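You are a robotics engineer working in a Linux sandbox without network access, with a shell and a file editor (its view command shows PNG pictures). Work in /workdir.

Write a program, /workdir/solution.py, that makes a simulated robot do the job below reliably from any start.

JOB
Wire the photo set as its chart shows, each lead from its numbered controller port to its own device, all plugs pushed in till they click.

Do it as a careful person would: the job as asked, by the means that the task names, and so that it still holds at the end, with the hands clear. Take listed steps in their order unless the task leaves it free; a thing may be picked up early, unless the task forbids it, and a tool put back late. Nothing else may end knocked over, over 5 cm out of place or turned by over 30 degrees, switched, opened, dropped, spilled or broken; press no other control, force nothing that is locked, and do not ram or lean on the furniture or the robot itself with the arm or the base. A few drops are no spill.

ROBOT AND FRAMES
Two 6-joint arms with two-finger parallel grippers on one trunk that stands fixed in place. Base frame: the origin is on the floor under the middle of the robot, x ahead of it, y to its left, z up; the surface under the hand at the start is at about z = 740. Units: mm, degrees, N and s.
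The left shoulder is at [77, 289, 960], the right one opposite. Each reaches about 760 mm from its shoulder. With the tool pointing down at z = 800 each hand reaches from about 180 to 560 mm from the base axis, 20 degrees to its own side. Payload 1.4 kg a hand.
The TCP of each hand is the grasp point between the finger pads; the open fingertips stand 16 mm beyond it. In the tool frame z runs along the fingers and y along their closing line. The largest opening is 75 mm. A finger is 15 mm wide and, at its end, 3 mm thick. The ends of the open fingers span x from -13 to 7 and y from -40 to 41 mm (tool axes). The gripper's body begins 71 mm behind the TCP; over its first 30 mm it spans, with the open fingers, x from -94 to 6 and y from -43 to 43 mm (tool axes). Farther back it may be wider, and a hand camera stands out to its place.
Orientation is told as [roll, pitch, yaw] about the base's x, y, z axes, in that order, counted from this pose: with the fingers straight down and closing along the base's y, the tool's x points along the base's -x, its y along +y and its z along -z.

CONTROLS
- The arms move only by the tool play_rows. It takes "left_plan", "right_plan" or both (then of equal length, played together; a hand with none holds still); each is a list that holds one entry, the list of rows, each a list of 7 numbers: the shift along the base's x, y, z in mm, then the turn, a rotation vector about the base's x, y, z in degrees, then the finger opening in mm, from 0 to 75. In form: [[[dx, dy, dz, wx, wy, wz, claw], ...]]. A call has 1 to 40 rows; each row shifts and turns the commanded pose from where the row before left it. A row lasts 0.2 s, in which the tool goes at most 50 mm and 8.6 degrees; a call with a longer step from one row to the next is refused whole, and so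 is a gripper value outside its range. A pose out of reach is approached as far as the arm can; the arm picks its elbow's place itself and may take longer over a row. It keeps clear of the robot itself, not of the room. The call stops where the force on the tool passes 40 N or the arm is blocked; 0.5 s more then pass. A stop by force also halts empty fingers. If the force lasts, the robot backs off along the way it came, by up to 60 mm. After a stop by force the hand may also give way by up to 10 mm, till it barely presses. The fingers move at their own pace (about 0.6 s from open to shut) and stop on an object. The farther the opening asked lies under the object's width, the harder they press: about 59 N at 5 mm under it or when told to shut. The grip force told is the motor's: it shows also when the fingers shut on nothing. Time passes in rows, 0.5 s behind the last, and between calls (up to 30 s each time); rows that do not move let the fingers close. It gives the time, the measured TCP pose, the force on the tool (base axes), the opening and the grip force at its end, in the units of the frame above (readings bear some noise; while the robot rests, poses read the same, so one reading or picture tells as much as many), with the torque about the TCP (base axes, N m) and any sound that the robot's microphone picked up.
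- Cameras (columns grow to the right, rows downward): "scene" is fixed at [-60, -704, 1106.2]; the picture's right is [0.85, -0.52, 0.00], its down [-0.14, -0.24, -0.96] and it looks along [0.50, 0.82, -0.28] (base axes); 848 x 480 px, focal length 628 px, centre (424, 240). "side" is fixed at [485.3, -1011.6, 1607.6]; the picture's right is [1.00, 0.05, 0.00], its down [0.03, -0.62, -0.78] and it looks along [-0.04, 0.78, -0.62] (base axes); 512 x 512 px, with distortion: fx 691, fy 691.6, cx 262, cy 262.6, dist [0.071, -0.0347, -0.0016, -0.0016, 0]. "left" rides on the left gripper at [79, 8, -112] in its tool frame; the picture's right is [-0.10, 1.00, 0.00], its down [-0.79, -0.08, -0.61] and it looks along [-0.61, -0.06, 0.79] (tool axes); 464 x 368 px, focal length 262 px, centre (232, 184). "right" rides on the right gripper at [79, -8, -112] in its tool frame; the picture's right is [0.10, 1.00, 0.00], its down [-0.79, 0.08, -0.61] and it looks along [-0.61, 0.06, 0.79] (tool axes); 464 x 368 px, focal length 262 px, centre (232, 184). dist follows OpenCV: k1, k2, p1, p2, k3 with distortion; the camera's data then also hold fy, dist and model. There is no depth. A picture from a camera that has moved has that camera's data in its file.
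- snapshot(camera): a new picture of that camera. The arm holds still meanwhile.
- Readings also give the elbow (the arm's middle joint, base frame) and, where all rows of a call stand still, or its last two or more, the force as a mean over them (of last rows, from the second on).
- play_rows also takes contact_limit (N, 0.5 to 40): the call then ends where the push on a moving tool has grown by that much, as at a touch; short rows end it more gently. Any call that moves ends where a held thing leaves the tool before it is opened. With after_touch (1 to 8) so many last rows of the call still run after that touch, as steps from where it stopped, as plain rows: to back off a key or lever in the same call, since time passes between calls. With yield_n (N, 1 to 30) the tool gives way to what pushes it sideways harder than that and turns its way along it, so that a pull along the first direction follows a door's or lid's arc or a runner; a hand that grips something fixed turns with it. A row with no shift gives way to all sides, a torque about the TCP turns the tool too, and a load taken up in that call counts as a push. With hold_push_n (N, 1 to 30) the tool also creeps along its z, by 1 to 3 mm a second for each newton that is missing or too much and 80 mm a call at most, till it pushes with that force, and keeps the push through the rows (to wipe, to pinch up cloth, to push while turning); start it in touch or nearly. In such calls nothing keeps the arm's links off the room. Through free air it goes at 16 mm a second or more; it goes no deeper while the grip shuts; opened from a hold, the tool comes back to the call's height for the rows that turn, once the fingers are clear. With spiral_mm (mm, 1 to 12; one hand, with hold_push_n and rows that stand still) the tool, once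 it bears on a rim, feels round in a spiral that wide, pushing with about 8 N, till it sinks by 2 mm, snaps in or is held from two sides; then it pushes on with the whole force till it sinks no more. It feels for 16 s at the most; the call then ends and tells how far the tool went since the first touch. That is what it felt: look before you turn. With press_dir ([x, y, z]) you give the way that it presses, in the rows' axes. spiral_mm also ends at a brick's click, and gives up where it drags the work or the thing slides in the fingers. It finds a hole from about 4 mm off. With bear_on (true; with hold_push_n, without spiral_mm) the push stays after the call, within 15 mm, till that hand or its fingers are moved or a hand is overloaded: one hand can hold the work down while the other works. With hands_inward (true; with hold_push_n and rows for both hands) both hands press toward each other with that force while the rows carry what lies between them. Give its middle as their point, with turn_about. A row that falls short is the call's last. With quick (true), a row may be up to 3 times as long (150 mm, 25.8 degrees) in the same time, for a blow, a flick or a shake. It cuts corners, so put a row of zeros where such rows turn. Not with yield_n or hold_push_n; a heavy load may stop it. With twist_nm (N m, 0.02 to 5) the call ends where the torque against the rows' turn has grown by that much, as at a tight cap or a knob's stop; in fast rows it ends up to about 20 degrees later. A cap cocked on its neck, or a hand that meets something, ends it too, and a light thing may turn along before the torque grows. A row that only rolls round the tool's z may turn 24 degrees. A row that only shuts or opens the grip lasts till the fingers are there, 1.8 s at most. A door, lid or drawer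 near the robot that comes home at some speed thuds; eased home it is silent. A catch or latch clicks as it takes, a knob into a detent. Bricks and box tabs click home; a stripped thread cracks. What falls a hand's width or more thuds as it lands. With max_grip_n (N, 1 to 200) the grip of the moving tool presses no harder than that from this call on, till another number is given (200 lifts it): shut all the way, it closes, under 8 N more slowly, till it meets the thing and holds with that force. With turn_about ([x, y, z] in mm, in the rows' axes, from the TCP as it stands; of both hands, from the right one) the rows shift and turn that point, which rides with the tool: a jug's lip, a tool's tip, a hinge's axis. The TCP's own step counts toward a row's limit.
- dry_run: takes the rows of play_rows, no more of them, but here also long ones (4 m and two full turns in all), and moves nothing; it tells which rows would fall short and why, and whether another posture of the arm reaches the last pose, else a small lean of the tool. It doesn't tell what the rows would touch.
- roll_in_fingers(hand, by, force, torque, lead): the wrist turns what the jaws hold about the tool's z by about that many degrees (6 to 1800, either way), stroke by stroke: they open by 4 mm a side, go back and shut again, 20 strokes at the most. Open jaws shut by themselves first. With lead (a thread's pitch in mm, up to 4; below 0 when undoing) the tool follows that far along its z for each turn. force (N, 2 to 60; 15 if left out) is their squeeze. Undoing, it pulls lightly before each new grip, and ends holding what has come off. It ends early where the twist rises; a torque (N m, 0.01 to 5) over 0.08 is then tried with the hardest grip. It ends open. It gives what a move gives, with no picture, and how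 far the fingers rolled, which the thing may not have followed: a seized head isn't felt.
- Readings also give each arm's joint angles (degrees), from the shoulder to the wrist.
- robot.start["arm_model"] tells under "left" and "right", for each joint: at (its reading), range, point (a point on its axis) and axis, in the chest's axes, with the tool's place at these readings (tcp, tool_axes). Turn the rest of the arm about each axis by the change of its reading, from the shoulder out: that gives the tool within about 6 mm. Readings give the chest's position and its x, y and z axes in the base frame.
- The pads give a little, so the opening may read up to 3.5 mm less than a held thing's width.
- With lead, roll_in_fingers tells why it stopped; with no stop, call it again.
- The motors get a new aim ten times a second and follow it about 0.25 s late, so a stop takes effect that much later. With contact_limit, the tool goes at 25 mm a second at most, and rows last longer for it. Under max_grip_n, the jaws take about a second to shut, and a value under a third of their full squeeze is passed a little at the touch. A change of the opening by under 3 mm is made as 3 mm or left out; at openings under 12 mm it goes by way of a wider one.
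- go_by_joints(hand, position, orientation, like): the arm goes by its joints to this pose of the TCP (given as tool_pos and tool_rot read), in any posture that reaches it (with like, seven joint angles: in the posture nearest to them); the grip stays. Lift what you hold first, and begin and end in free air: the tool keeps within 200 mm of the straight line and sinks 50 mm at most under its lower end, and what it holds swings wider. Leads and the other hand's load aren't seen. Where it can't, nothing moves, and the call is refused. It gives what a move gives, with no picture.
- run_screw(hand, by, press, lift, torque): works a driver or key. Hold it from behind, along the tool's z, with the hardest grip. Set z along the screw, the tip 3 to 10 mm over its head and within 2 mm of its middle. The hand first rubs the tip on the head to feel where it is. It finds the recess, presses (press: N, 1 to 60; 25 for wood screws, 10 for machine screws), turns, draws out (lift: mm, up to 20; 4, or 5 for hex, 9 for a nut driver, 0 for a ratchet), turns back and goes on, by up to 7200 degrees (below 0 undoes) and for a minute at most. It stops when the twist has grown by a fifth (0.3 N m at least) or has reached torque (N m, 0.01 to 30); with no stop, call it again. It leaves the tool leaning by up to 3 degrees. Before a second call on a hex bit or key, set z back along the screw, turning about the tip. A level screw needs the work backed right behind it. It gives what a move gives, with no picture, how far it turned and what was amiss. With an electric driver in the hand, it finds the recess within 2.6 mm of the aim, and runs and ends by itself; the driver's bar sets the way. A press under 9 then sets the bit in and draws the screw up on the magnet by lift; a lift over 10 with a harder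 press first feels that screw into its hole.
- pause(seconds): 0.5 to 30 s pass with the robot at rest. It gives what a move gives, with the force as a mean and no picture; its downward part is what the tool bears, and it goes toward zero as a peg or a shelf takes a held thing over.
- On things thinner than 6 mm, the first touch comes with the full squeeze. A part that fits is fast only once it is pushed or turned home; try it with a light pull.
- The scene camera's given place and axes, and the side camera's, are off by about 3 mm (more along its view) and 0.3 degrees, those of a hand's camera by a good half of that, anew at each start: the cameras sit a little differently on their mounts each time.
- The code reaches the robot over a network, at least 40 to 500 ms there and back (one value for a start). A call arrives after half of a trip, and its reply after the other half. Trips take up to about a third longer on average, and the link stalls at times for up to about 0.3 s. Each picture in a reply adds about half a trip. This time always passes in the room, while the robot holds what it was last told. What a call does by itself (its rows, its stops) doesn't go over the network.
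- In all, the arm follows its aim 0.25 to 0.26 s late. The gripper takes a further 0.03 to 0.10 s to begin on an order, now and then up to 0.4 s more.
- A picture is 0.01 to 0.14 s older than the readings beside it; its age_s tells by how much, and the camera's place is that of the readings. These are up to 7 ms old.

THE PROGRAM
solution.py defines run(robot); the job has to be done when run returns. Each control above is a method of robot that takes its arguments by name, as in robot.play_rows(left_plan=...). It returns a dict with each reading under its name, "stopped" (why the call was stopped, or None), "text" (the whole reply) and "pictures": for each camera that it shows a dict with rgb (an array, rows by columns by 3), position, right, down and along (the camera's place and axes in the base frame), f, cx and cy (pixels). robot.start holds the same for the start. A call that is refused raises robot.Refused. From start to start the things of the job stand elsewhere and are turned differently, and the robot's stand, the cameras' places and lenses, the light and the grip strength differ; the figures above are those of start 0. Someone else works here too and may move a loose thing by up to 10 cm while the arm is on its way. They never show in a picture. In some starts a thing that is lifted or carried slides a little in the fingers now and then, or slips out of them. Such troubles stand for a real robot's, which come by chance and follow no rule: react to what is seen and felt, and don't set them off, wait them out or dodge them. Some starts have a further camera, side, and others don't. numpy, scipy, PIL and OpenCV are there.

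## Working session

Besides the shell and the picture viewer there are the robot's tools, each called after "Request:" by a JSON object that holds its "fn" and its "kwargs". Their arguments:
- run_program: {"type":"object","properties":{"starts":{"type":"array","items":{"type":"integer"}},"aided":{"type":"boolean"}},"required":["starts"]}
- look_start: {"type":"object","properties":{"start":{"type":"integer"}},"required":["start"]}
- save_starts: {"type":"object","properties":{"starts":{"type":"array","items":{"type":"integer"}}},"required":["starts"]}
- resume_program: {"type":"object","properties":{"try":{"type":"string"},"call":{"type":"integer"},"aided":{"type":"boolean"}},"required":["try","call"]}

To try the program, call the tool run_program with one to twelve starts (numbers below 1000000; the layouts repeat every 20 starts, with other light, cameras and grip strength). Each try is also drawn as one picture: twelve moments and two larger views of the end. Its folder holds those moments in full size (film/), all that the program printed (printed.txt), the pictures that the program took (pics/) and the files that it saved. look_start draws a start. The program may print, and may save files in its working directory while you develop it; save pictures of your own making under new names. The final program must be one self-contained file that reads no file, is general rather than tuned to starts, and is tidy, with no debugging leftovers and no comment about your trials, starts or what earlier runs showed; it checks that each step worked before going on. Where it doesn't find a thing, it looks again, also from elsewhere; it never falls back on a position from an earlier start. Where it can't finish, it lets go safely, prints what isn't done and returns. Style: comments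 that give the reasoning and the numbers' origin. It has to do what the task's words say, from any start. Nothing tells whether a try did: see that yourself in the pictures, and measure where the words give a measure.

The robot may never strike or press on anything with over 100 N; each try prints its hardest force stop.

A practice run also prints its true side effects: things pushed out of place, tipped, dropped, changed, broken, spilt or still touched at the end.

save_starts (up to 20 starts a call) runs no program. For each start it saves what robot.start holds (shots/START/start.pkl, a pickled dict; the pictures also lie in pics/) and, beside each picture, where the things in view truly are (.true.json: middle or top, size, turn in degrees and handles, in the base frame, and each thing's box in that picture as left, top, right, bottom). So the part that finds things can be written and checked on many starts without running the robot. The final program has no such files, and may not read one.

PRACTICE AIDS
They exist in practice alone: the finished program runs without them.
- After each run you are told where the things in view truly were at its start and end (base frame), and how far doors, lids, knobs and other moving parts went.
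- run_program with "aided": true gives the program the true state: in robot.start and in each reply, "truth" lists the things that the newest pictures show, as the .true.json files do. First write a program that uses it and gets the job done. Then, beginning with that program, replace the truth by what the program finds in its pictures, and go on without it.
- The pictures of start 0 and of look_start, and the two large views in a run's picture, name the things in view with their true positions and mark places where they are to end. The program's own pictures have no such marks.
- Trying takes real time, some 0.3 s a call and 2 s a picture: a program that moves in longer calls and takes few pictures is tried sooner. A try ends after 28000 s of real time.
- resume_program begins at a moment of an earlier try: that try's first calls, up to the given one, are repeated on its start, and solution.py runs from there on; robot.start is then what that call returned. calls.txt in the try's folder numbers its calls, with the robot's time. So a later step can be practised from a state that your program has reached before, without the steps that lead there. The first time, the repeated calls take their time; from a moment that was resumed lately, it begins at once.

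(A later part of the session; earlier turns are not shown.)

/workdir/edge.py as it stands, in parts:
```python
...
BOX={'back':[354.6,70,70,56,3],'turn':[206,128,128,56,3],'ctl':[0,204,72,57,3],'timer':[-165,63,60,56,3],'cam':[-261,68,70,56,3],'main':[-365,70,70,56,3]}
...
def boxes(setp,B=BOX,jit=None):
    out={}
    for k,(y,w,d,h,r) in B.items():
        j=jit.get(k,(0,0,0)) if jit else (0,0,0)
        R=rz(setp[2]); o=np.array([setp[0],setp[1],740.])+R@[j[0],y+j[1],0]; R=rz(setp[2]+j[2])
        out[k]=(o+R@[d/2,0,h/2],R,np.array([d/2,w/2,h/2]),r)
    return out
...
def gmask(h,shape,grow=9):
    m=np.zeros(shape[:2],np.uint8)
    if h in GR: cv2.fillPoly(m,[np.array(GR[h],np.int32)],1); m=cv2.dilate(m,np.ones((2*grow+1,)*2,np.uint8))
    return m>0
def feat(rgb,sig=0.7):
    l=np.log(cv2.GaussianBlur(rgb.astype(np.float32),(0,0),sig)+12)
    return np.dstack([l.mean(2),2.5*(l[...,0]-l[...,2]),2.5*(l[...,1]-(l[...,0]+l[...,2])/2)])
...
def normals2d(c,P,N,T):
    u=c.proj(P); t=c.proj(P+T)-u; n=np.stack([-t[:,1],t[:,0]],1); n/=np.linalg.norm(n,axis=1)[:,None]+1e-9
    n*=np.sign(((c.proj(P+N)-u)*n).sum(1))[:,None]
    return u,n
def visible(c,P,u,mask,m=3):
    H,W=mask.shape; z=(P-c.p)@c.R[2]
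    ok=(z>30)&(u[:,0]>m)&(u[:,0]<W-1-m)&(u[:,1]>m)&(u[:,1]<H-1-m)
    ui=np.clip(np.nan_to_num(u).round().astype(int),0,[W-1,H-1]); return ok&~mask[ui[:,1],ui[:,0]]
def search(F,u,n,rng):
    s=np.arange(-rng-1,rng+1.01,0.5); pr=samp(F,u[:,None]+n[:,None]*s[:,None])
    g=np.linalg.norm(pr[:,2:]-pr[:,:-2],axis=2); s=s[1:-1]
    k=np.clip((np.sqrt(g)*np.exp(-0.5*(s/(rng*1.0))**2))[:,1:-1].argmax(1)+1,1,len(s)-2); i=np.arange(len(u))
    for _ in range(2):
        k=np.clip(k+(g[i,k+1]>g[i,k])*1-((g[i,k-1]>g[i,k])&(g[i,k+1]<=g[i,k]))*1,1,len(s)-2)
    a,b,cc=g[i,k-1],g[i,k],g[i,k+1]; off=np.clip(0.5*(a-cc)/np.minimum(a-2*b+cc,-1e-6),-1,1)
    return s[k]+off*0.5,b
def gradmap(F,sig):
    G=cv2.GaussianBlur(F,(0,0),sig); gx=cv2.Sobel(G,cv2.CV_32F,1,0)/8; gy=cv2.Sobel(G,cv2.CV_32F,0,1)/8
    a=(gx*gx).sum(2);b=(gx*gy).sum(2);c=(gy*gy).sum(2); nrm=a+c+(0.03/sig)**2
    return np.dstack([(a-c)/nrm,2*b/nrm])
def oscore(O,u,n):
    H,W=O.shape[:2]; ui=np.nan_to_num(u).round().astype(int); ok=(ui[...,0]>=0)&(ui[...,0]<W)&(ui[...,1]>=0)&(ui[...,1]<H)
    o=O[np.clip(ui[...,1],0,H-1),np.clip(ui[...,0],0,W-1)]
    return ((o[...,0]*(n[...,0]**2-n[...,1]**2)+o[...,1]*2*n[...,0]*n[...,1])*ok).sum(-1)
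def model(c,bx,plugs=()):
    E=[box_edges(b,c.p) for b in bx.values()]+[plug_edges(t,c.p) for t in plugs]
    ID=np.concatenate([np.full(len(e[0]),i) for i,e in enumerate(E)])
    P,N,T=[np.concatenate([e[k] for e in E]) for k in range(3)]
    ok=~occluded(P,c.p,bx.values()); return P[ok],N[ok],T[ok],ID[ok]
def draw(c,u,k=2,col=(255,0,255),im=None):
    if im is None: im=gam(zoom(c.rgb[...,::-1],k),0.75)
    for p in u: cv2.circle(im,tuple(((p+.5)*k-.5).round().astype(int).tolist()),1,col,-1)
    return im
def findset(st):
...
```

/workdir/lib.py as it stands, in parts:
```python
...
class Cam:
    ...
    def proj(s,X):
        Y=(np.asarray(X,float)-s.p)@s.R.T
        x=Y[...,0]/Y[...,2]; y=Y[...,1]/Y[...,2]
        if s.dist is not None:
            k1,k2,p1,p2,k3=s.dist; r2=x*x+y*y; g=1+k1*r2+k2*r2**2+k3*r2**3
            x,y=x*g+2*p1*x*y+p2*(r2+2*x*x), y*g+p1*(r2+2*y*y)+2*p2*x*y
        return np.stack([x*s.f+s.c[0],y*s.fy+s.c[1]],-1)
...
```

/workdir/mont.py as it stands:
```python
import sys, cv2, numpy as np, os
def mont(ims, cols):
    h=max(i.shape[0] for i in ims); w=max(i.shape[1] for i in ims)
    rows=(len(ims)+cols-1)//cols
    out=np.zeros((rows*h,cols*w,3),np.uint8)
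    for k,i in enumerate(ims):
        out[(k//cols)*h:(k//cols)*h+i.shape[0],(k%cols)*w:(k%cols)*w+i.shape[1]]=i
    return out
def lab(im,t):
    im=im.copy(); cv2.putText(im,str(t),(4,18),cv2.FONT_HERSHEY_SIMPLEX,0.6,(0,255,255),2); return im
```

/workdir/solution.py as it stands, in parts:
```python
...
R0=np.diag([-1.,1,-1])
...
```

View /workdir/view/a.png

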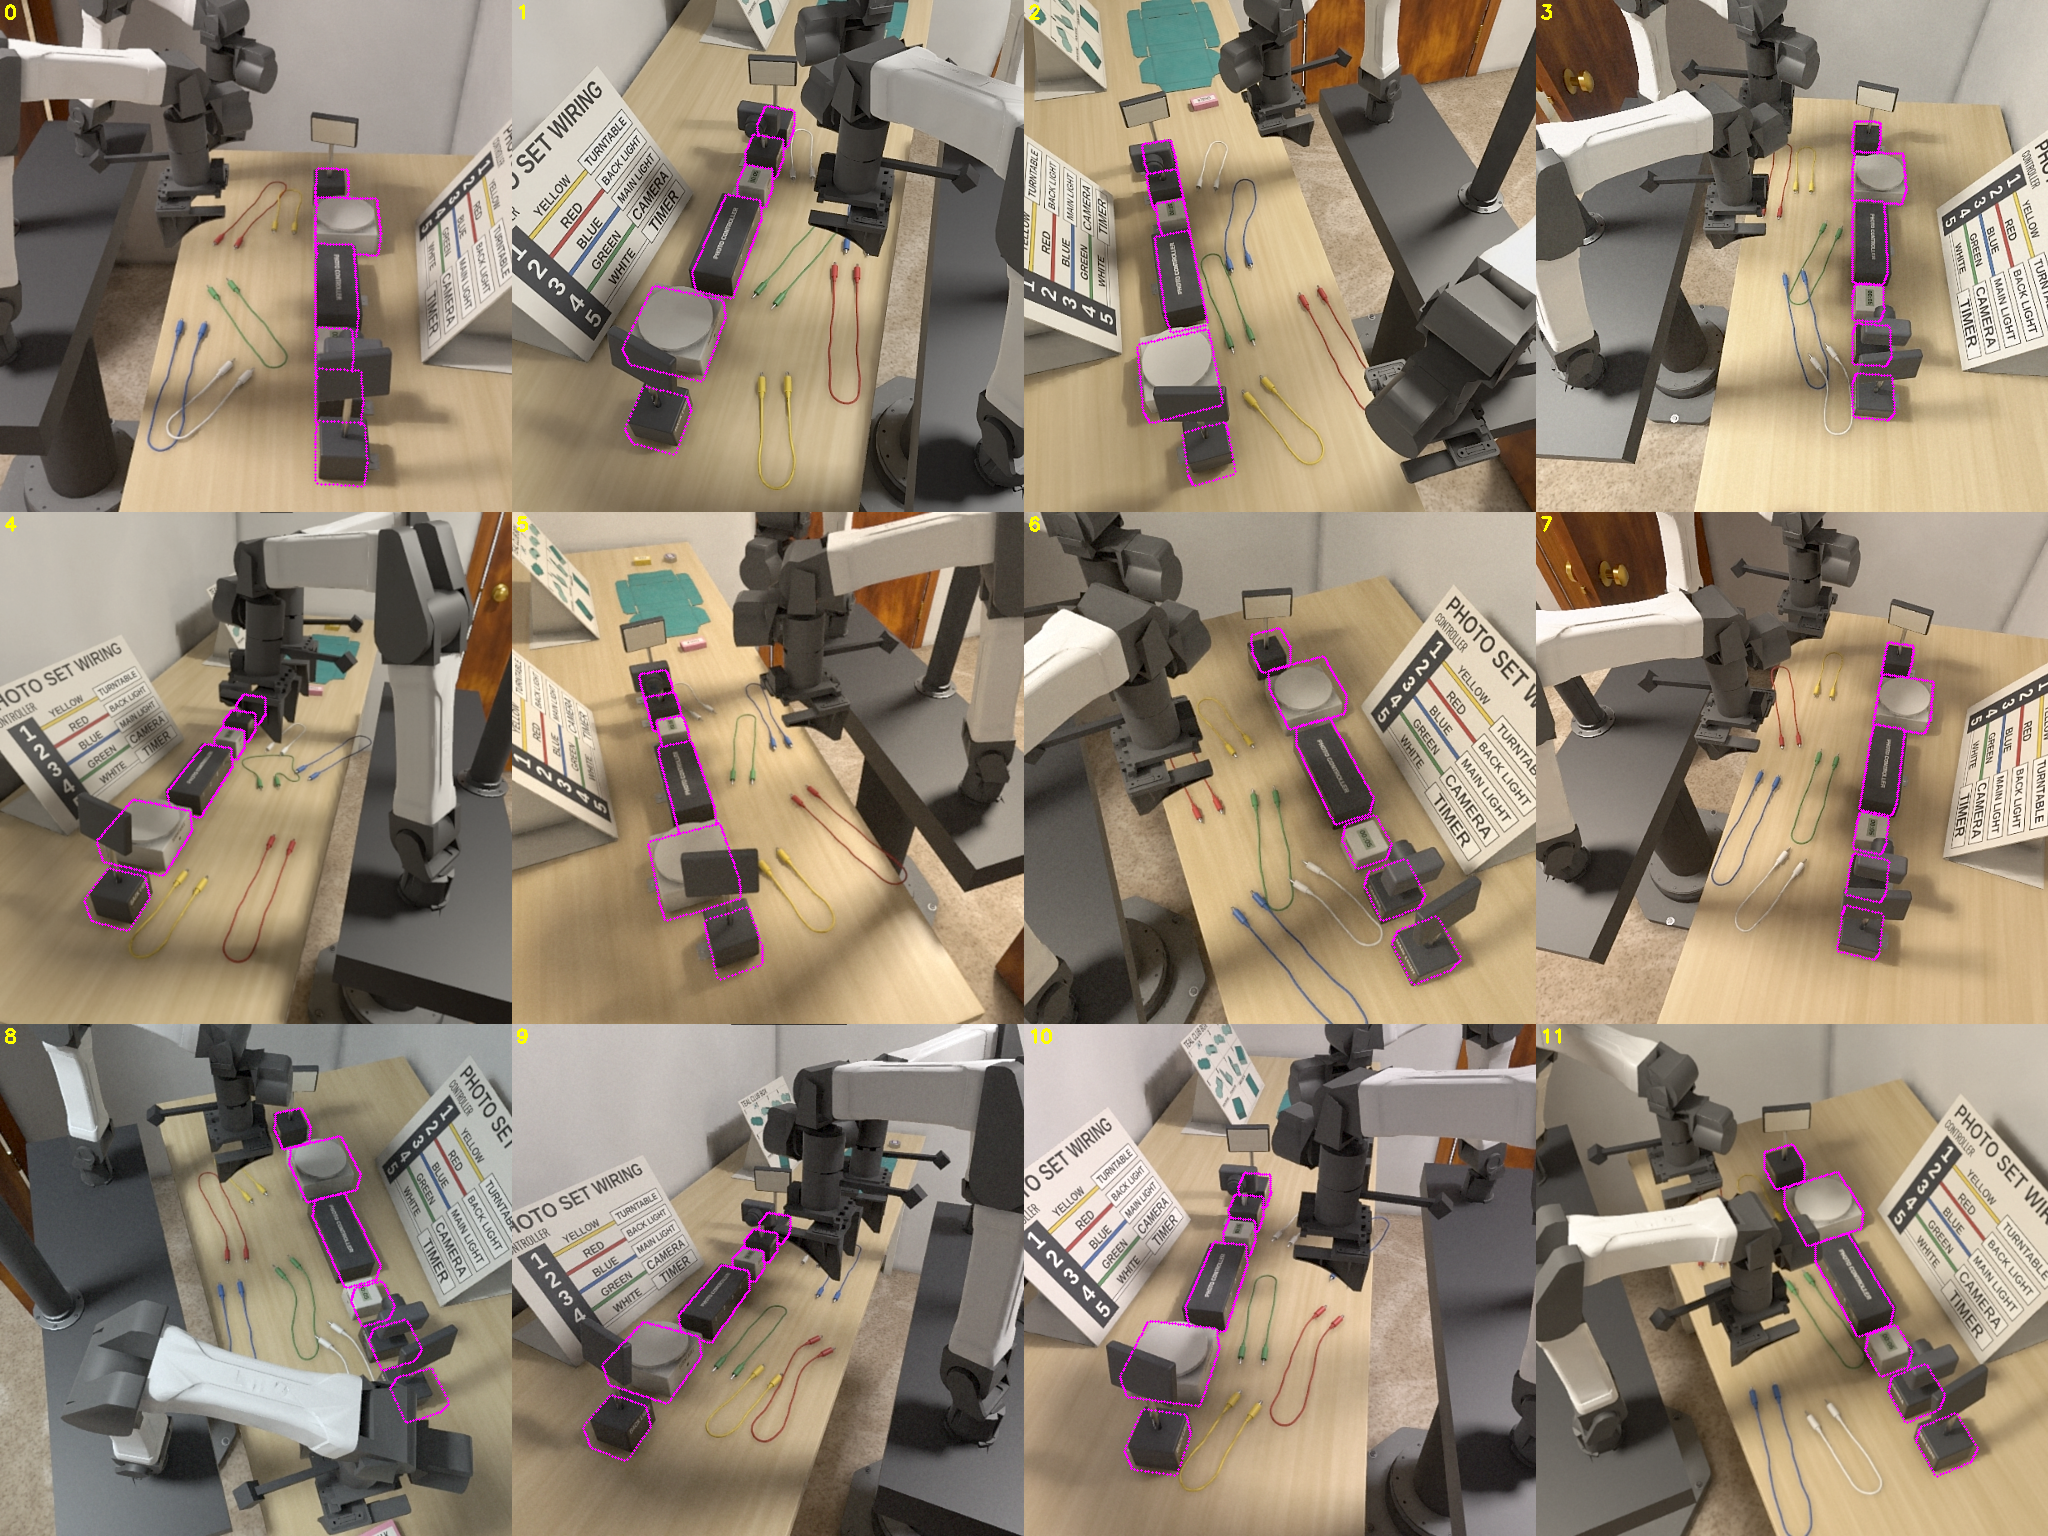

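```bash
cd /workdir; cat > ba.py <<'E'
from edge import *
import sys, copy
def setpose(c,x): 
    c.p=c.p0+x[:3]; c.R=c.R0@Rot.from_rotvec(x[3:],degrees=True).as_matrix().T
def coarse(c,bx,plugs,mask,rng=7):
    O=gradmap(feat(c.rgb),2.0); O[mask]=0
    P,N,T,_=model(c,bx,plugs); z=(P-c.p)@c.R[2]; P,N,T=P[z>40],N[z>40],T[z>40]
    u,n=normals2d(c,P,N,T); k=(np.abs(u-c.c)<[280,230]).all(1); P,n=P[k],n[k]
    a=np.arange(-rng,rng+.1,0.7); G=np.stack(np.meshgrid(a,a,a[::2],indexing='ij'),-1).reshape(-1,3)@c.R
    Rs=Rot.from_rotvec(G,degrees=True).as_matrix(); tcp=c.p+c.R[2]*137
    ps=tcp+Rs@(c.p-tcp)
    Y=np.einsum('gij,gpj->gpi',c.R@Rs.transpose(0,2,1),P[None]-ps[:,None])
    sc=oscore(O,Y[...,:2]/Y[...,2:]*c.f+c.c,n[None]); k=sc.argmax()
    return np.r_[ps[k]-c.p,G[k]]
def measure(c,bx,plugs,rng):
    P,N,T,ID=model(c,bx,plugs); u,n=normals2d(c,P,N,T); ok=visible(c,P,u,c.mask)
    P,N,T,ID,u,n=P[ok],N[ok],T[ok],ID[ok],u[ok],n[ok]
    if len(P)==0: return P,N,ID,u,n,np.zeros(0)
    d,g=search(c.F,u,n,rng); w=np.clip(g/0.12,0,1)*(g>0.03)
    return P,N,ID,u+n*d[:,None],n,w
def projJ(c,P):
    J=[]; u=c.proj(P)
    return np.stack([c.proj(P+e*0.1)-u for e in np.eye(3)],-1)*10
def load(s,run='003'):
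    D=pickle.load(open(f'runs/{run}_start{s}/log.pkl','rb')); cams=[]
    for e in D['log']:
        c=Cam(e['pic']); c.name=e['cam']; c.p0,c.R0=c.p.copy(),c.R.copy(); c.mask=gmask(c.name,c.rgb.shape); c.F=feat(c.rgb); c.e=e; c.x=np.zeros(6); cams.append(c)
    th={}
    for e in D['log']:
        for t in e['truth']:
            if t['name'].endswith('plug'): th.setdefault((t['name'],round(t['centre'][0]/8),round(t['centre'][1]/8)),t)
    return D,cams,list(th.values())
names=list(BOX)
def solve(cams,plugs,setp,B,jit,rngs,free_model=True):
    nc=len(cams); nm=6*7
    for rng in rngs:
        bx=boxes(setp,B,jit); H=np.zeros((6*nc+nm,)*2); b=np.zeros(6*nc+nm); st=[]
        for i,c in enumerate(cams):
            P,N,ID,m,n,w=measure(c,bx,plugs,rng)
            sig=np.array([3,3,3,.3,.3,.3]) if c.name in('scene','side') else np.array([15,15,15,5,5,5.])
            H[6*i:6*i+6,6*i:6*i+6]+=np.diag(1/sig**2); b[6*i:6*i+6]-=c.x/sig**2
            if len(P)==0: c.q=(0,0); continue
            r=((m-c.proj(P))*n).sum(1); g=np.einsum('pi,pij->pj',n,projJ(c,P))
            J=np.zeros((len(P),6+nm)); J[:,:3]=-g; J[:,3:6]=-np.cross(P-c.p,g)*np.pi/180
            for k,nme in enumerate(names):
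                q=ID==k; cc,R,hs,rr=bx[nme]; L=(P[q]-cc)@R; gl=g[q]@R; o=6+7*k
                J[q,o]=g[q,0]; J[q,o+1]=g[q,1]; J[q,o+2]=np.cross(P[q]-(cc-R[:,0]*hs[0]),g[q])[:,2]*np.pi/180
                J[q,o+3]=gl[:,1]*L[:,1]/hs[1]/2; J[q,o+4]=gl[:,0]*(L[:,0]/hs[0]+1)/2; J[q,o+5]=gl[:,2]*(L[:,2]/hs[2]+1)/2
                Nl=N[q]@R; J[q,o+6]=(gl*Nl).sum(1)*(1-np.abs(Nl).sum(1))
            sc=max(0.4,rng/5); W=w/(1+(r/sc)**2)**2/(sc*1.5)**2
            idx=np.r_[6*i:6*i+6,6*nc:6*nc+nm]; H[np.ix_(idx,idx)]+=J.T@(J*W[:,None]); b[idx]+=J.T@(W*r)
            c.q=(len(r),float(((np.abs(r)<1)&(w>0)).mean())); c.H=J[:,:6].T@(J[:,:6]*W[:,None]); c.r=r
        H[6*nc:,6*nc:]+=np.eye(nm)*(0.3 if free_model else 1e6)
        d=np.linalg.solve(H,b)
        for i,c in enumerate(cams):
            c.x[:3]+=d[6*i:6*i+3]; c.x[3:]=(Rot.from_rotvec(d[6*i+3:6*i+6],degrees=True)*Rot.from_rotvec(c.x[3:],degrees=True)).as_rotvec(degrees=True); setpose(c,c.x)
        for k,nme in enumerate(names):
            e=d[6*nc+7*k:6*nc+7*k+7]; jit[nme]=jit[nme]+e[:3]; B[nme][1:]=list(np.array(B[nme][1:])+e[3:])
if __name__=='__main__':
  for s in map(int,sys.argv[1:]):
    D,cams,plugs=load(s); setp=findset(D['start'])[1:]; B=copy.deepcopy(BOX); jit={k:np.zeros(3) for k in B}
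    solve(cams[:2],plugs,setp,B,jit,[5,4,3,3,2,2])
    bx=boxes(setp,B,jit)
    for c in cams[2:]: c.x=coarse(c,bx,plugs,c.mask); setpose(c,c.x)
    solve(cams,plugs,setp,B,jit,[10,10,8,8,6,6,4,4],False)
    solve(cams,plugs,setp,B,jit,[4,4,3,3,3,3,2,2,2,2,2,2])
    print(s,setp)
    for k in names: print(k,np.array(B[k]),jit[k], (boxes(setp,B,jit)[k][0]).round(1))
    bx=boxes(setp,B,jit); ims=[]
    for i,c in enumerate(cams):
        if len(sys.argv)==2: print(i,c.name,c.x,c.q[0],round(c.q[1],2))
        P,N,T,_=model(c,bx,plugs); u=c.proj(P); ims.append(lab(draw(c,u[visible(c,P,u,c.mask)],1),i))
    cv2.imwrite(f'view/ba{s}.png',mont(ims[22:38],4))
    pickle.dump(dict(setp=setp,B=B,jit=jit,x=[c.x for c in cams],q=[c.q for c in cams],H=[getattr(c,'H',None) for c in cams]),open(f'ba{s}.pkl','wb'))
E
time python3 ba.py 6
```

```text
6 (np.float64(548.0), np.float64(-20.0), -1)
back [354.6  69.3  66.   55.   -2.4] [-3.5 -3.9 -0.4] [583.6 329.9 767.5]
turn [206.  127.3 123.3  51.7  -3.6] [-0.1 -4.3  0.4] [613.1 181.1 765.8]
ctl [  0.  201.1  76.1  56.3   0.6] [-3.3 -6.4  0.3] [582.7 -26.8 768.2]
timer [-165.    63.7   58.4   55.4    3.7] [-3.1 -4.3  1.3] [ 571.1 -189.   767.7]
cam [-261.    64.9   68.9   56.     1.7] [-2.4 -4.1  0.8] [ 575.4 -285.2  768. ]
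main [-365.    68.7   68.1   55.9    1.4] [-1.2 -0.5  0.8] [ 574.5 -385.6  767.9]
0 scene [-2.4  0.8 -6.8  0.1 -0.1 -0.1] 565 0.89
1 side [-0.1  1.2  1.9  0.1 -0.  -0.2] 636 0.55
2 left [-5.3  7.8 11.3 -1.9 -0.1  3.4] 210 0.78
3 left [-8.3 -9.2 -9.3 -1.2 -2.   2.8] 342 0.76
4 left [ 9.5  0.7 29.  -0.9  4.1  2.5] 475 0.74
5 left [-2.8  3.1  5.  -1.3  1.   2.2] 382 0.82
6 left [-4.4  2.8  2.6 -1.7  0.8  1.6] 273 0.76
7 left [-4.2 -3.9  0.3 -1.2  0.   3.2] 194 0.76
8 left [-5.6 -5.6  1.6 -1.6 -0.1  2.7] 228 0.74
9 left [ -6.4 -12.2   2.5  -0.7  -1.    4.6] 189 0.75
10 left [-12.9  -9.2  11.4  -3.6   0.1  -0.1] 166 0.58
11 left [-15.2   1.2  -7.6  -1.6  -4.7   2.9] 107 0.67
12 left [-0.7 13.3 10.1 -2.2 -0.   1.7] 195 0.66
13 left [ 0.6 -2.7 -6.2 -2.5 -1.5  1.5] 373 0.62
14 left [-0.3  1.2 13.6 -2.   1.3  2.3] 284 0.8
15 left [-7.5 -7.8  2.7 -1.   0.4  2.3] 227 0.63
16 left [-10.6  -6.3  -1.3   0.2  -0.4   5.1] 135 0.52
17 left [ -6.9   3.6 -23.5  -6.7  -8.2  -4.4] 182 0.5
18 left [ -3.6 -12.1   1.6  -1.5   0.7   2.5] 143 0.52
19 left [-3.5 17.8  6.4 -0.6  1.9  2.8] 188 0.89
20 left [  5.3  10.6 -28.4  -1.3  -4.1   2.5] 157 0.62
21 left [-4.8 -8.4 -3.7 -1.9 -1.6  1.9] 418 0.79
22 right [-3.4 -1.3 -0.2  0.8 -0.1 -1.2] 258 0.9
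23 right [-4.7  1.4  2.2  0.4 -0.1 -1.2] 437 0.81
24 right [-0.4  4.9  8.5  0.1  0.8 -1.2] 461 0.82
25 right [ 6.1 12.6 17.  -0.4  2.8 -1.6] 307 0.75
26 right [-1.1 13.4  1.5 -0.4  0.7 -1.4] 235 0.81
27 right [-2.9 -0.8 -0.7  0.1  0.2 -0.1] 193 0.73
28 right [-3.1  3.  -0.7  0.2  0.3 -0.7] 221 0.77
29 right [-3.1 -3.1  1.9  0.8  0.5 -0.2] 182 0.73
30 right [-3.2  4.3  0.   0.7  0.4 -1.2] 175 0.85
31 right [-3.4  5.5 -0.2  0.7  0.1 -1.3] 123 0.86
32 right [-4.3  5.8 -2.   1.  -0.  -1.1] 223 0.96
33 right [-4.7  2.6  0.1  0.6  0.5 -1.5] 428 0.85
34 right [-0.8  5.4  1.3  0.3 -0.  -1.1] 318 0.9
35 right [-3.  -3.2 -0.5 -0.1  0.1 -0.3] 147 0.81
36 right [ 10.4  -2.6 -10.5   4.2   0.2   5.2] 155 0.48
37 right [-5.3 -1.8  1.7 -0.6  0.9 -2. ] 193 0.7
38 right [-3.8 -3.3  1.3 -0.2  0.7 -1. ] 135 0.93
39 right [-5.3 -6.7 -2.4 -0.9 -1.3 -1.7] 145 0.86
40 right [-3.8  2.4  1.5 -0.3  0.2 -1.1] 138 0.92
41 right [-4.8  1.3 -2.   0.7  0.1 -0.9] 450 0.88
real	0m13.874s
user	0m16.399s
sys	0m1.466s
```

View /workdir/view/ba6.png

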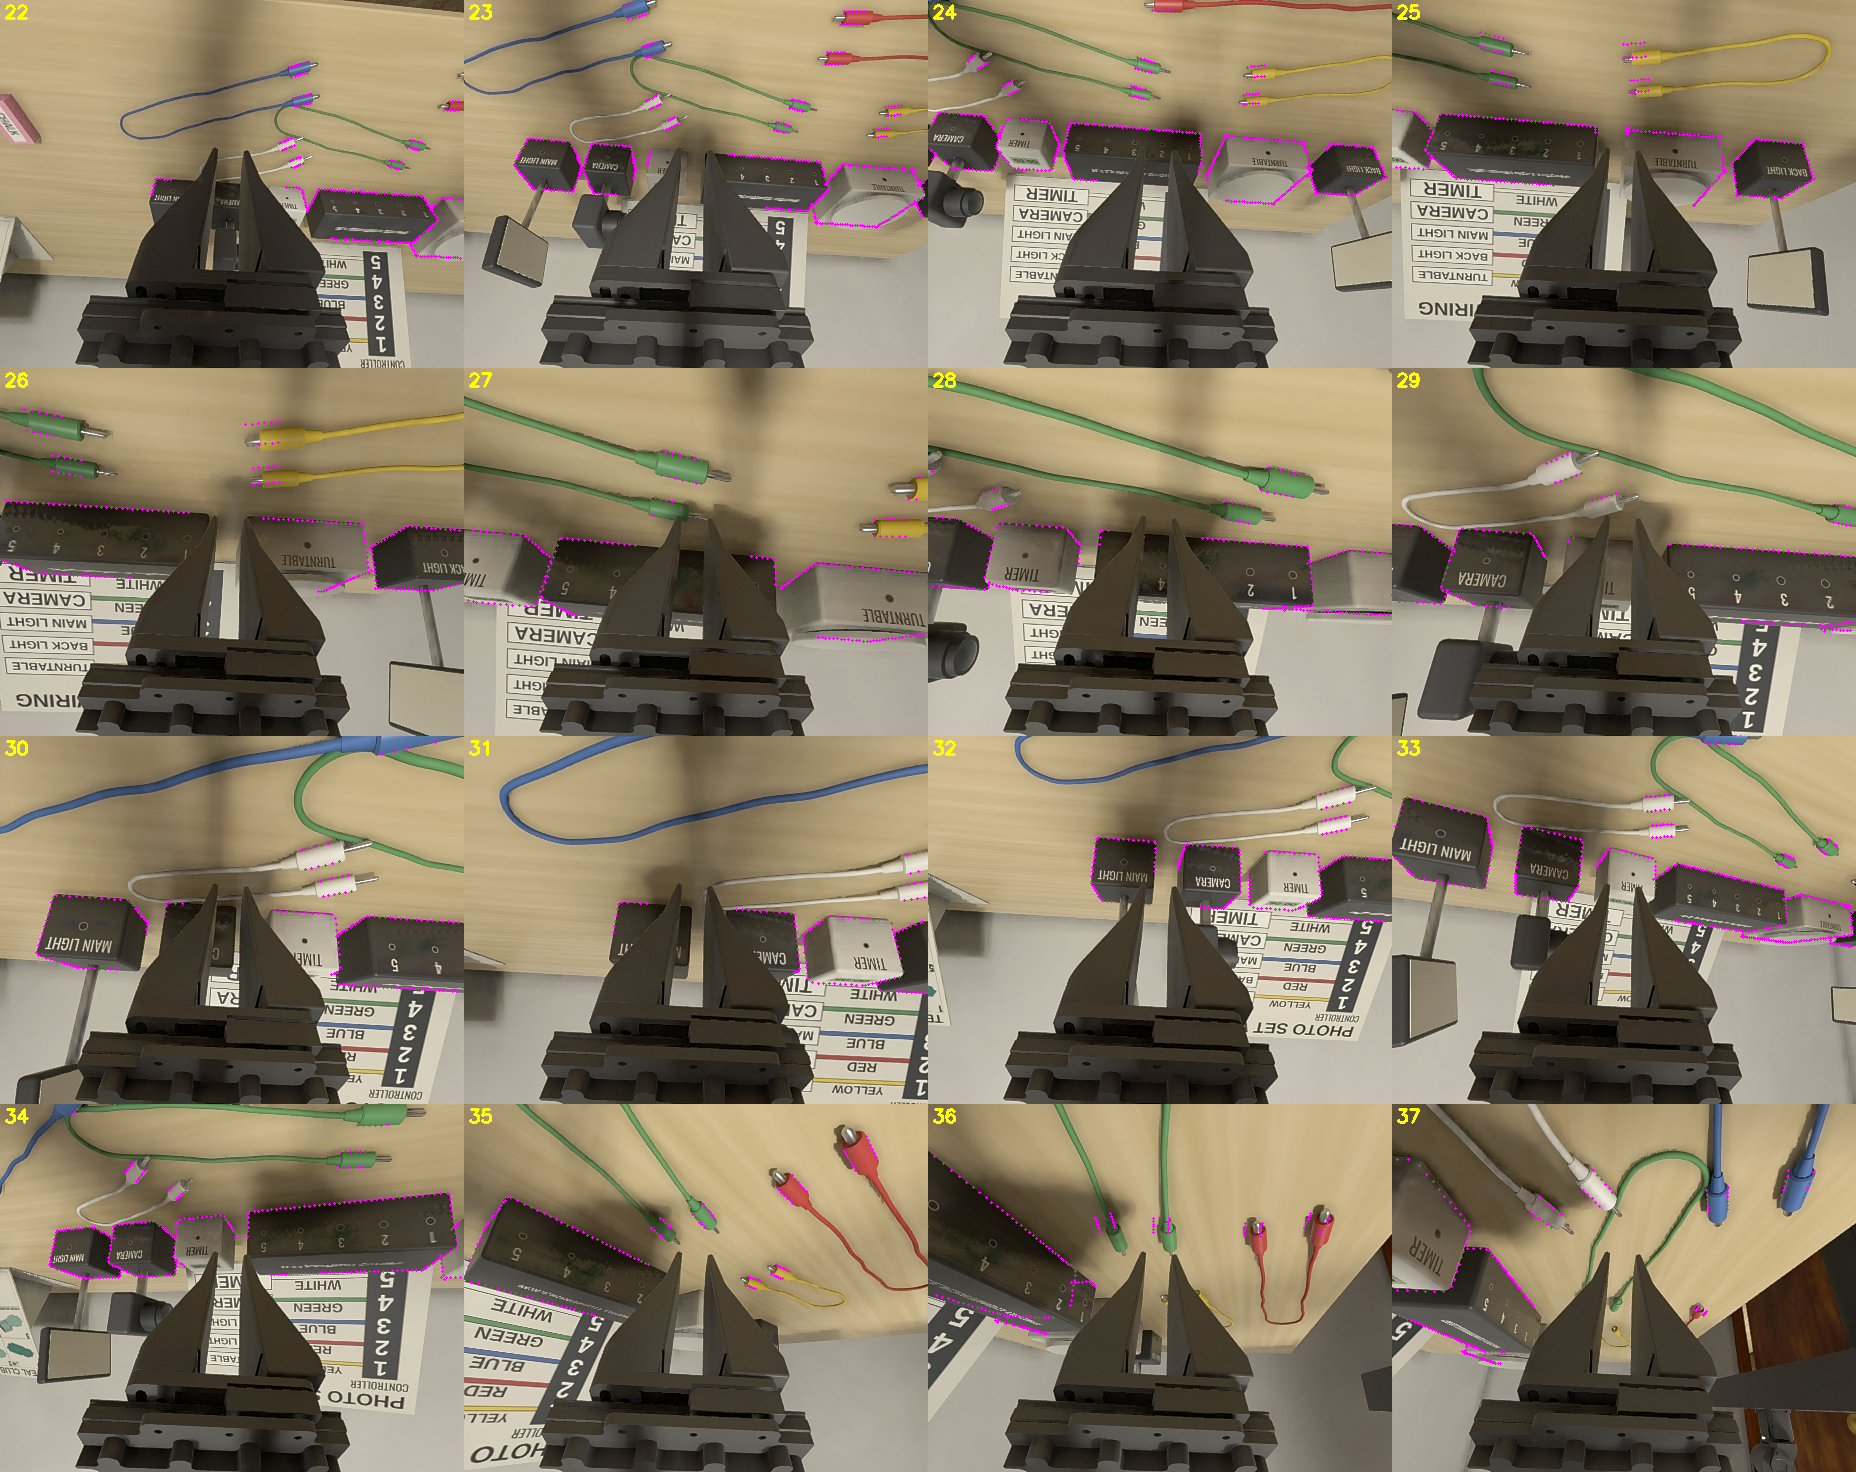

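```bash
cd /workdir; cat > kin.py <<'E'
from ba import *
JI=[0,1,3,4,5,6]
def fk(st,h,q):
    """joint points, axes (base frame), tcp, tool rotation"""
    m=st['arm_model'][h]; R=np.eye(3); t=np.zeros(3); P=[];A=[]
    for j in JI:
        p=R@np.array(m['point'][j])+t; a=R@np.array(m['axis'][j]); a/=np.linalg.norm(a); P.append(p);A.append(a)
        Q=Rot.from_rotvec(a*(q[j]-m['at'][j]),degrees=True).as_matrix(); R=Q@R; t=Q@(t-p)+p
    o=np.array([0,0,960.])
    return np.array(P)+o,np.array(A),R@np.array(m['tcp'])+t+o,R@np.array(m['tool_axes']).T
def gravity(P,A,tcp,Rt):
    ms=[(1.2,(P[1]+P[2])/2,1),(0.9,(P[2]+P[3])/2,2),(0.4,P[4],3),(0.4,P[5],4),(0.7,tcp+Rt@[-35,0,-95],5)]
    return np.array([sum(np.cross(p-P[j],[0,0,-9.81*m])@A[j] for m,p,k in ms if k>=j)/1000 for j in range(6)])
NK=18
def basis(st,c):
    """6 x NK: camera twist (mm,deg) per parameter"""
    q=c.e['read'][c.name+'_joint angles']; P,A,tcp,Rt=fk(st,c.name,q); tau=gravity(P,A,tcp,Rt); c.tau=tau; c.q6=np.array(q)[JI]
    Jq=np.array([np.r_[np.cross(A[j],c.p0-P[j])*np.pi/180,A[j]] for j in range(6)]).T; c.Jq=Jq
    M=np.zeros((6,6)); M[:3,:3]=Rt; M[3:,3:]=Rt
    return np.c_[Jq,Jq*tau,M]
KSIG=np.r_[[1.5]*6,[.01,.1,.15,.3,.5,.5],[1.5]*3,[.2]*3]
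def solve2(cams,plugs,setp,B,jit,K,rngs,fs,free_model=True,use=None):
    nc=len(cams); nm=42; N_=6*nc+nm+2*NK
    for rng in rngs:
        bx=boxes(setp,B,jit); H=np.zeros((N_,)*2); b=np.zeros(N_)
        for i,c in enumerate(cams):
            P,N,ID,m,n,w=measure(c,bx,plugs,rng); ii=np.r_[6*i:6*i+6]
            if c.name in('scene','side'):
                sig=np.array([3,3,3,.3,.3,.3]); H[np.ix_(ii,ii)]+=np.diag(1/sig**2); b[ii]-=c.x/sig**2
            else:
                o=6*nc+nm+NK*(c.name=='right'); idx=np.r_[ii,o:o+NK]; J=np.c_[np.eye(6),-c.Bs]; W=np.linalg.inv(c.Jq@c.Jq.T*fs**2+np.diag(np.r_[[(fs*2)**2]*3,[(fs*.3)**2]*3]))
                H[np.ix_(idx,idx)]+=J.T@W@J; b[idx]-=J.T@W@(c.x-c.Bs@K[c.name])
            if len(P)==0: c.q=(0,0); continue
            r=((m-c.proj(P))*n).sum(1); g=np.einsum('pi,pij->pj',n,projJ(c,P))
            J=np.zeros((len(P),6+nm)); J[:,:3]=-g; J[:,3:6]=-np.cross(P-c.p,g)*np.pi/180
            for k,nme in enumerate(names):
                q=ID==k; cc,R,hs,rr=bx[nme]; L=(P[q]-cc)@R; gl=g[q]@R; o=6+7*k
                J[q,o]=g[q,0]; J[q,o+1]=g[q,1]; J[q,o+2]=np.cross(P[q]-(cc-R[:,0]*hs[0]),g[q])[:,2]*np.pi/180
                J[q,o+3]=gl[:,1]*L[:,1]/hs[1]/2; J[q,o+4]=gl[:,0]*(L[:,0]/hs[0]+1)/2; J[q,o+5]=gl[:,2]*(L[:,2]/hs[2]+1)/2
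            sc=max(0.5,rng/5); W=w/(1+(r/sc)**2)**2/(sc*2)**2
            idx=np.r_[ii,6*nc:6*nc+nm]; H[np.ix_(idx,idx)]+=J.T@(J*W[:,None]); b[idx]+=J.T@(W*r)
            c.q=(len(r),float(((np.abs(r)<1)&(w>0)).mean())); c.H=J[:,:6].T@(J[:,:6]*W[:,None]); c.r=r
        k=np.r_[6*nc:6*nc+nm]; H[k,k]+=(0.3 if free_model else 1e6)
        k=np.r_[6*nc+nm:N_]; sg=np.r_[KSIG,KSIG]; H[k,k]+=1/sg**2; b[k]-=np.r_[K['left'],K['right']]/sg**2
        d=np.linalg.solve(H,b)
        for i,c in enumerate(cams):
            c.x[:3]+=d[6*i:6*i+3]; c.x[3:]=(Rot.from_rotvec(d[6*i+3:6*i+6],degrees=True)*Rot.from_rotvec(c.x[3:],degrees=True)).as_rotvec(degrees=True); setpose(c,c.x)
        for k,nme in enumerate(names):
            e=d[6*nc+7*k:6*nc+7*k+7]; jit[nme]=jit[nme]+e[:3]; B[nme][1:]=list(np.array(B[nme][1:])+e[3:])
        K['left']+=d[-2*NK:-NK]; K['right']+=d[-NK:]
def initK(cams,bx,plugs):
    K={}
    for h in('left','right'):
        cs=[c for c in cams if c.name==h]
        for c in cs:
            c.x=coarse(c,bx,plugs,c.mask); setpose(c,c.x)
        solve(cs,plugs,*bx_args,[10,10,8,6,4,3],False)
        def res(k): return np.r_[np.concatenate([(c.x-c.Bs@k)/[3,3,3,.5,.5,.5] for c in cs]),k/KSIG]
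        K[h]=least_squares(res,np.zeros(NK),loss='soft_l1').x; K[h]=least_squares(res,K[h],loss='cauchy').x
        for c in cs: c.x=c.Bs@K[h]; setpose(c,c.x)
    return K
if __name__=='__main__':
  for s in map(int,sys.argv[1:]):
    D,cams,plugs=load(s); setp=findset(D['start'])[1:]; B=copy.deepcopy(BOX); jit={k:np.zeros(3) for k in B}
    for k in B: B[k][4]=2.5
    solve(cams[:2],plugs,setp,copy.deepcopy(B),jit,[5,4,3,3,2,2]); bx_args=(setp,B,jit)
    for c in cams[2:]: c.Bs=basis(D['start'],c)
    K=initK(cams,boxes(setp,B,jit),plugs)
    solve2(cams,plugs,setp,B,jit,K,[8,8,6,6,5,5,4,4,4,3,3,3],0.05)
    solve2(cams,plugs,setp,B,jit,K,[4,4,3,3,3,3,2,2,2,2],0.25)
    print('start',s)
    for k in names: cc,R,hs,_=boxes(setp,B,jit)[k]; print(k,np.array(B[k][1:4]),(cc-R[:,0]*hs[0])[:2], round(setp[2]+jit[k][2],1))
    for h in K: print(h,np.round(K[h],2).tolist())
    bx=boxes(setp,B,jit); ims=[]
    for i,c in enumerate(cams):
        if len(sys.argv)==2 and i>1: print(i,c.name,c.x-c.Bs@K[c.name],c.q[0],round(c.q[1],2))
        P,N,T,_=model(c,bx,plugs); u=c.proj(P); ims.append(lab(draw(c,u[visible(c,P,u,c.mask)],1),i))
    R=np.array([c.x-c.Bs@K[c.name] for c in cams[2:]]); print('resid rms',R.std(0).round(2).tolist(),'inl',np.mean([c.q[1] for c in cams]))
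    cv2.imwrite(f'view/ba{s}.png',mont(ims[2:18],4))
    pickle.dump(dict(setp=setp,B=B,jit=jit,K=K,x=[c.x for c in cams],q=[c.q for c in cams],H=[getattr(c,'H',None) for c in cams]),open(f'ba{s}.pkl','wb'))
E
time python3 kin.py 6 3 11 12
```

```text
start 6
back [68.8 69.2 56.6] [542.  319.3] -1.0
turn [129.6 123.6  54.9] [543.1 174.4] -0.2
ctl [199.4  78.2  56.8] [541.5 -29.9] -0.1
timer [62.3 57.9 55.2] [ 542.  -190.8] 0.2
cam [65.  68.8 56.4] [ 541.2 -286.5] 0.1
main [69.1 68.4 56.5] [ 541.4 -386.9] 0.3
left [-0.34, -1.82, 0.52, 0.05, -0.65, 2.83, 0.0, 0.12, 0.02, 0.04, 0.09, -0.0, 1.7, 0.02, -1.48, -0.24, -0.09, -0.05]
right [-0.23, -0.19, -0.27, 0.54, 0.27, 0.76, 0.0, 0.04, 0.0, 0.05, 0.13, 0.0, 1.69, 0.31, -1.23, -0.22, -0.03, -0.0]
resid rms [0.64, 0.67, 0.44, 0.14, 0.13, 0.17] inl 0.7985453621604305
start 3
back [67.7 67.7 56.3] [542.2 418.3] -0.4
turn [126.1 123.1  55. ] [542.4 271.7] 0.3
ctl [199.7  77.9  56.4] [541.8  70. ] 0.0
timer [61.8 58.7 55.4] [541.2 -90.8] 0.2
cam [64.9 68.1 56.6] [ 541.9 -186.3] 0.1
main [68.8 67.7 56.6] [ 542.1 -286.6] 0.1
left [-0.24, 0.54, -1.02, 1.68, 0.51, 1.49, 0.0, 0.03, 0.03, 0.07, 0.18, -0.0, -0.86, -1.48, 0.2, -0.01, 0.12, 0.03]
right [0.16, 0.62, -1.26, 1.43, 0.7, -2.48, 0.0, 0.04, 0.01, 0.13, 0.28, 0.0, -0.24, -2.16, 0.98, -0.15, 0.18, 0.04]
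resid rms [0.68, 0.63, 0.46, 0.1, 0.11, 0.19] inl 0.8415902637358176
start 11
back [69.6 68.  56.3] [542.2 220.8] -0.3
turn [128.2 124.1  55. ] [542.8  75.1] 0.4
ctl [200.4  77.9  57. ] [ 541.8 -128.5] -0.0
timer [62.  60.  55.5] [ 541.2 -290.3] 0.1
cam [65.4 67.9 56.8] [ 542.  -386.6] 0.7
main [69.1 67.8 56.8] [ 542.2 -487.9] 0.4
left [0.36, 3.83, -2.39, 2.85, 2.37, -1.13, 0.0, -0.18, -0.0, 0.23, -0.38, 0.0, -2.47, -0.15, 0.68, -0.23, -0.11, 0.02]
right [-0.71, 1.05, -1.57, 3.15, -1.54, -2.7, 0.0, -0.0, -0.01, 0.21, 0.19, 0.0, 0.87, -0.87, -0.64, -0.21, -0.0, -0.02]
resid rms [0.62, 0.76, 0.56, 0.15, 0.14, 0.19] inl 0.686882782260057
start 12
back [68.4 67.8 56.7] [542.2 417.9] -0.4
turn [126.5 122.7  55.3] [542.8 271.4] 0.2
ctl [199.7  77.9  56.4] [541.6  69.4] -0.1
timer [62.9 57.8 55.5] [541.5 -91.9] -0.3
cam [65.  68.3 56.4] [ 541.1 -187.5] -0.0
main [68.6 68.  56.5] [ 541.  -288.4] 0.0
left [-1.05, 0.93, -1.12, 2.32, -1.3, -1.03, 0.0, -0.01, -0.01, 0.11, 0.25, 0.0, -1.97, 1.4, 1.97, 0.1, 0.16, -0.04]
right [-0.44, 2.07, -2.47, 4.19, 2.33, 2.55, 0.0, -0.03, -0.03, 0.29, 0.14, 0.0, 0.18, 0.84, -0.42, -0.17, 0.12, 0.01]
resid rms [0.75, 0.7, 0.43, 0.16, 0.13, 0.17] inl 0.7913686982908738
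real	1m1.726s
user	1m15.645s
sys	0m4.167s
```

```bash
cd /workdir
cat > solution.py <<'E'
import numpy as np, pickle, time, os
from scipy.spatial.transform import Rotation as Rot
R0=np.diag([-1.,1,-1])
def rmat(rpy): return Rot.from_euler('xyz',rpy,degrees=True).as_matrix()@R0
def run(robot):
    out=open('out.txt','w'); np.set_printoptions(precision=1,suppress=True,linewidth=200)
    P=lambda *a: print(*a,file=out,flush=True)
    P(os.getcwd(),os.path.exists('/workdir/ba6.pkl'))
    log=[]
    st=robot.start
    last=[st]
    cmd={h:[np.array(st[h+'_tool_pos']),rmat(st[h+'_tool_rot'])] for h in ('left','right')}
    def go(h,p,rpy,claw=14,wait=3,n=None):
        p=np.array(p,float);R=rmat(rpy)
        d=p-cmd[h][0]; w=Rot.from_matrix(R@cmd[h][1].T).as_rotvec(degrees=True)
        n=n or int(max(np.linalg.norm(d)/25,np.linalg.norm(w)/6))+1
        rows=[list(d/n)+list(w/n)+[claw]]*n+[[0]*6+[claw]]*wait
        r=robot.play_rows(**{h+'_plan':[rows]})
        cmd[h]=[p,R]; last[0]=r
        P(round(r['t'],1),p,'err',np.array(r[h+'_tool_pos'])-p,np.array(r[h+'_tool_rot'])-rpy,r[h+'_contact_force'],r['stopped'] or '')
        return r
    def snap(c,h=None):
        r=robot.snapshot(camera=c)
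        log.append(dict(cam=c,pic=r['pictures'][c],truth=r.get('truth'),read={k:v for k,v in last[0].items() if k not in('pictures','truth')},cmd={k:list(v) for k,v in cmd.items()}))
    go('left',[280,330,980],[0,0,0])
    h='right'
    go(h,[300,-380,930],[0,0,-37]); snap('scene')
    go(h,[300,-380,930],[0,0,53]); snap('scene')
    go(h,[300,-380,930],[0,0,53],75); snap('scene'); snap('right')
    go(h,[300,-380,930],[0,0,53],40); snap('right')
    go(h,[300,-380,930],[0,0,53],12); snap('right')
    go(h,[400,-100,850],[0,-30,0])
    p=np.array([470,-30,790.]); r=[0,-30,0]
    go(h,p,r,wait=0)
    for k in range(3): go(h,p,r,wait=3)
    P('pause'); x=robot.pause(seconds=3); P(np.array(x[h+'_tool_pos'])-p)
    for d in [(0,0,1)]*3+[(0,0,2)]*3+[(0,0,-2)]*6+[(0,1,0)]*3+[(0,2,0)]*2+[(0,-2,0)]*5+[(2,0,0)]*3+[(-2,0,0)]*4+[(0,0,15),(0,0,-15),(-30,0,0),(30,0,0)]:
        p=p+d; go(h,p,r,wait=0)
    P('slow'); go(h,p+[0,0,30],r,wait=0,n=15);go(h,p,r,wait=0,n=15)
    pickle.dump(dict(start=st,log=log),open('log.pkl','wb'))
E
```

```text
(no output)
```

Request:
{"fn": "run_program", "kwargs": {"starts": [6]}}

```text
start 6: the program ran to its end; ended at 65 s after 53 calls; force stops 0; side effects: none; picture: runs/004_start6/film.png
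truly, at the start (base frame, mm): yellow lead middle [423.0, 210.0, 743.0]; yellow plug middle [423.0, 114.0, 746.0], turned -167.0 degrees; yellow plug middle [464.0, 124.0, 746.0], turned -167.0 degrees; red lead middle [326.0, 140.0, 742.0]; red plug middle [318.0, -5.0, 746.0], turned -175.0 degrees; red plug middle [360.0, -1.0, 746.0], turned -175.0 degrees; blue lead middle [402.0, -349.0, 742.0]; blue plug middle [331.0, -222.0, 746.0], turned 21.0 degrees; blue plug middle [370.0, -207.0, 746.0], turned 21.0 degrees; green lead middle [421.0, -142.0, 742.0]; green plug middle [428.0, -15.0, 746.0], turned -11.0 degrees; green plug middle [469.0, -23.0, 746.0], turned -11.0 degrees; white lead middle [503.0, -282.0, 742.0]; white plug middle [442.0, -209.0, 746.0], turned 34.0 degrees; white plug middle [477.0, -185.0, 746.0], turned 34.0 degrees
truly, at the end (base frame, mm): yellow lead middle [423.0, 210.0, 743.0]; yellow plug middle [423.0, 114.0, 746.0], turned -167.0 degrees; yellow plug middle [464.0, 124.0, 746.0], turned -167.0 degrees; red lead middle [326.0, 140.0, 742.0]; red plug middle [318.0, -5.0, 746.0], turned -175.0 degrees; red plug middle [360.0, -1.0, 746.0], turned -175.0 degrees; blue lead middle [402.0, -349.0, 742.0]; blue plug middle [331.0, -222.0, 746.0], turned 21.0 degrees; blue plug middle [370.0, -207.0, 746.0], turned 21.0 degrees; green lead middle [421.0, -142.0, 742.0]; green plug middle [428.0, -15.0, 746.0], turned -11.0 degrees; green plug middle [469.0, -23.0, 746.0], turned -11.0 degrees; white lead middle [503.0, -282.0, 742.0]; white plug middle [442.0, -209.0, 746.0], turned 34.0 degrees; white plug middle [477.0, -185.0, 746.0], turned 34.0 degrees; wiring chart middle [815.0, -85.0, 873.0], turned -90.0 degrees
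```

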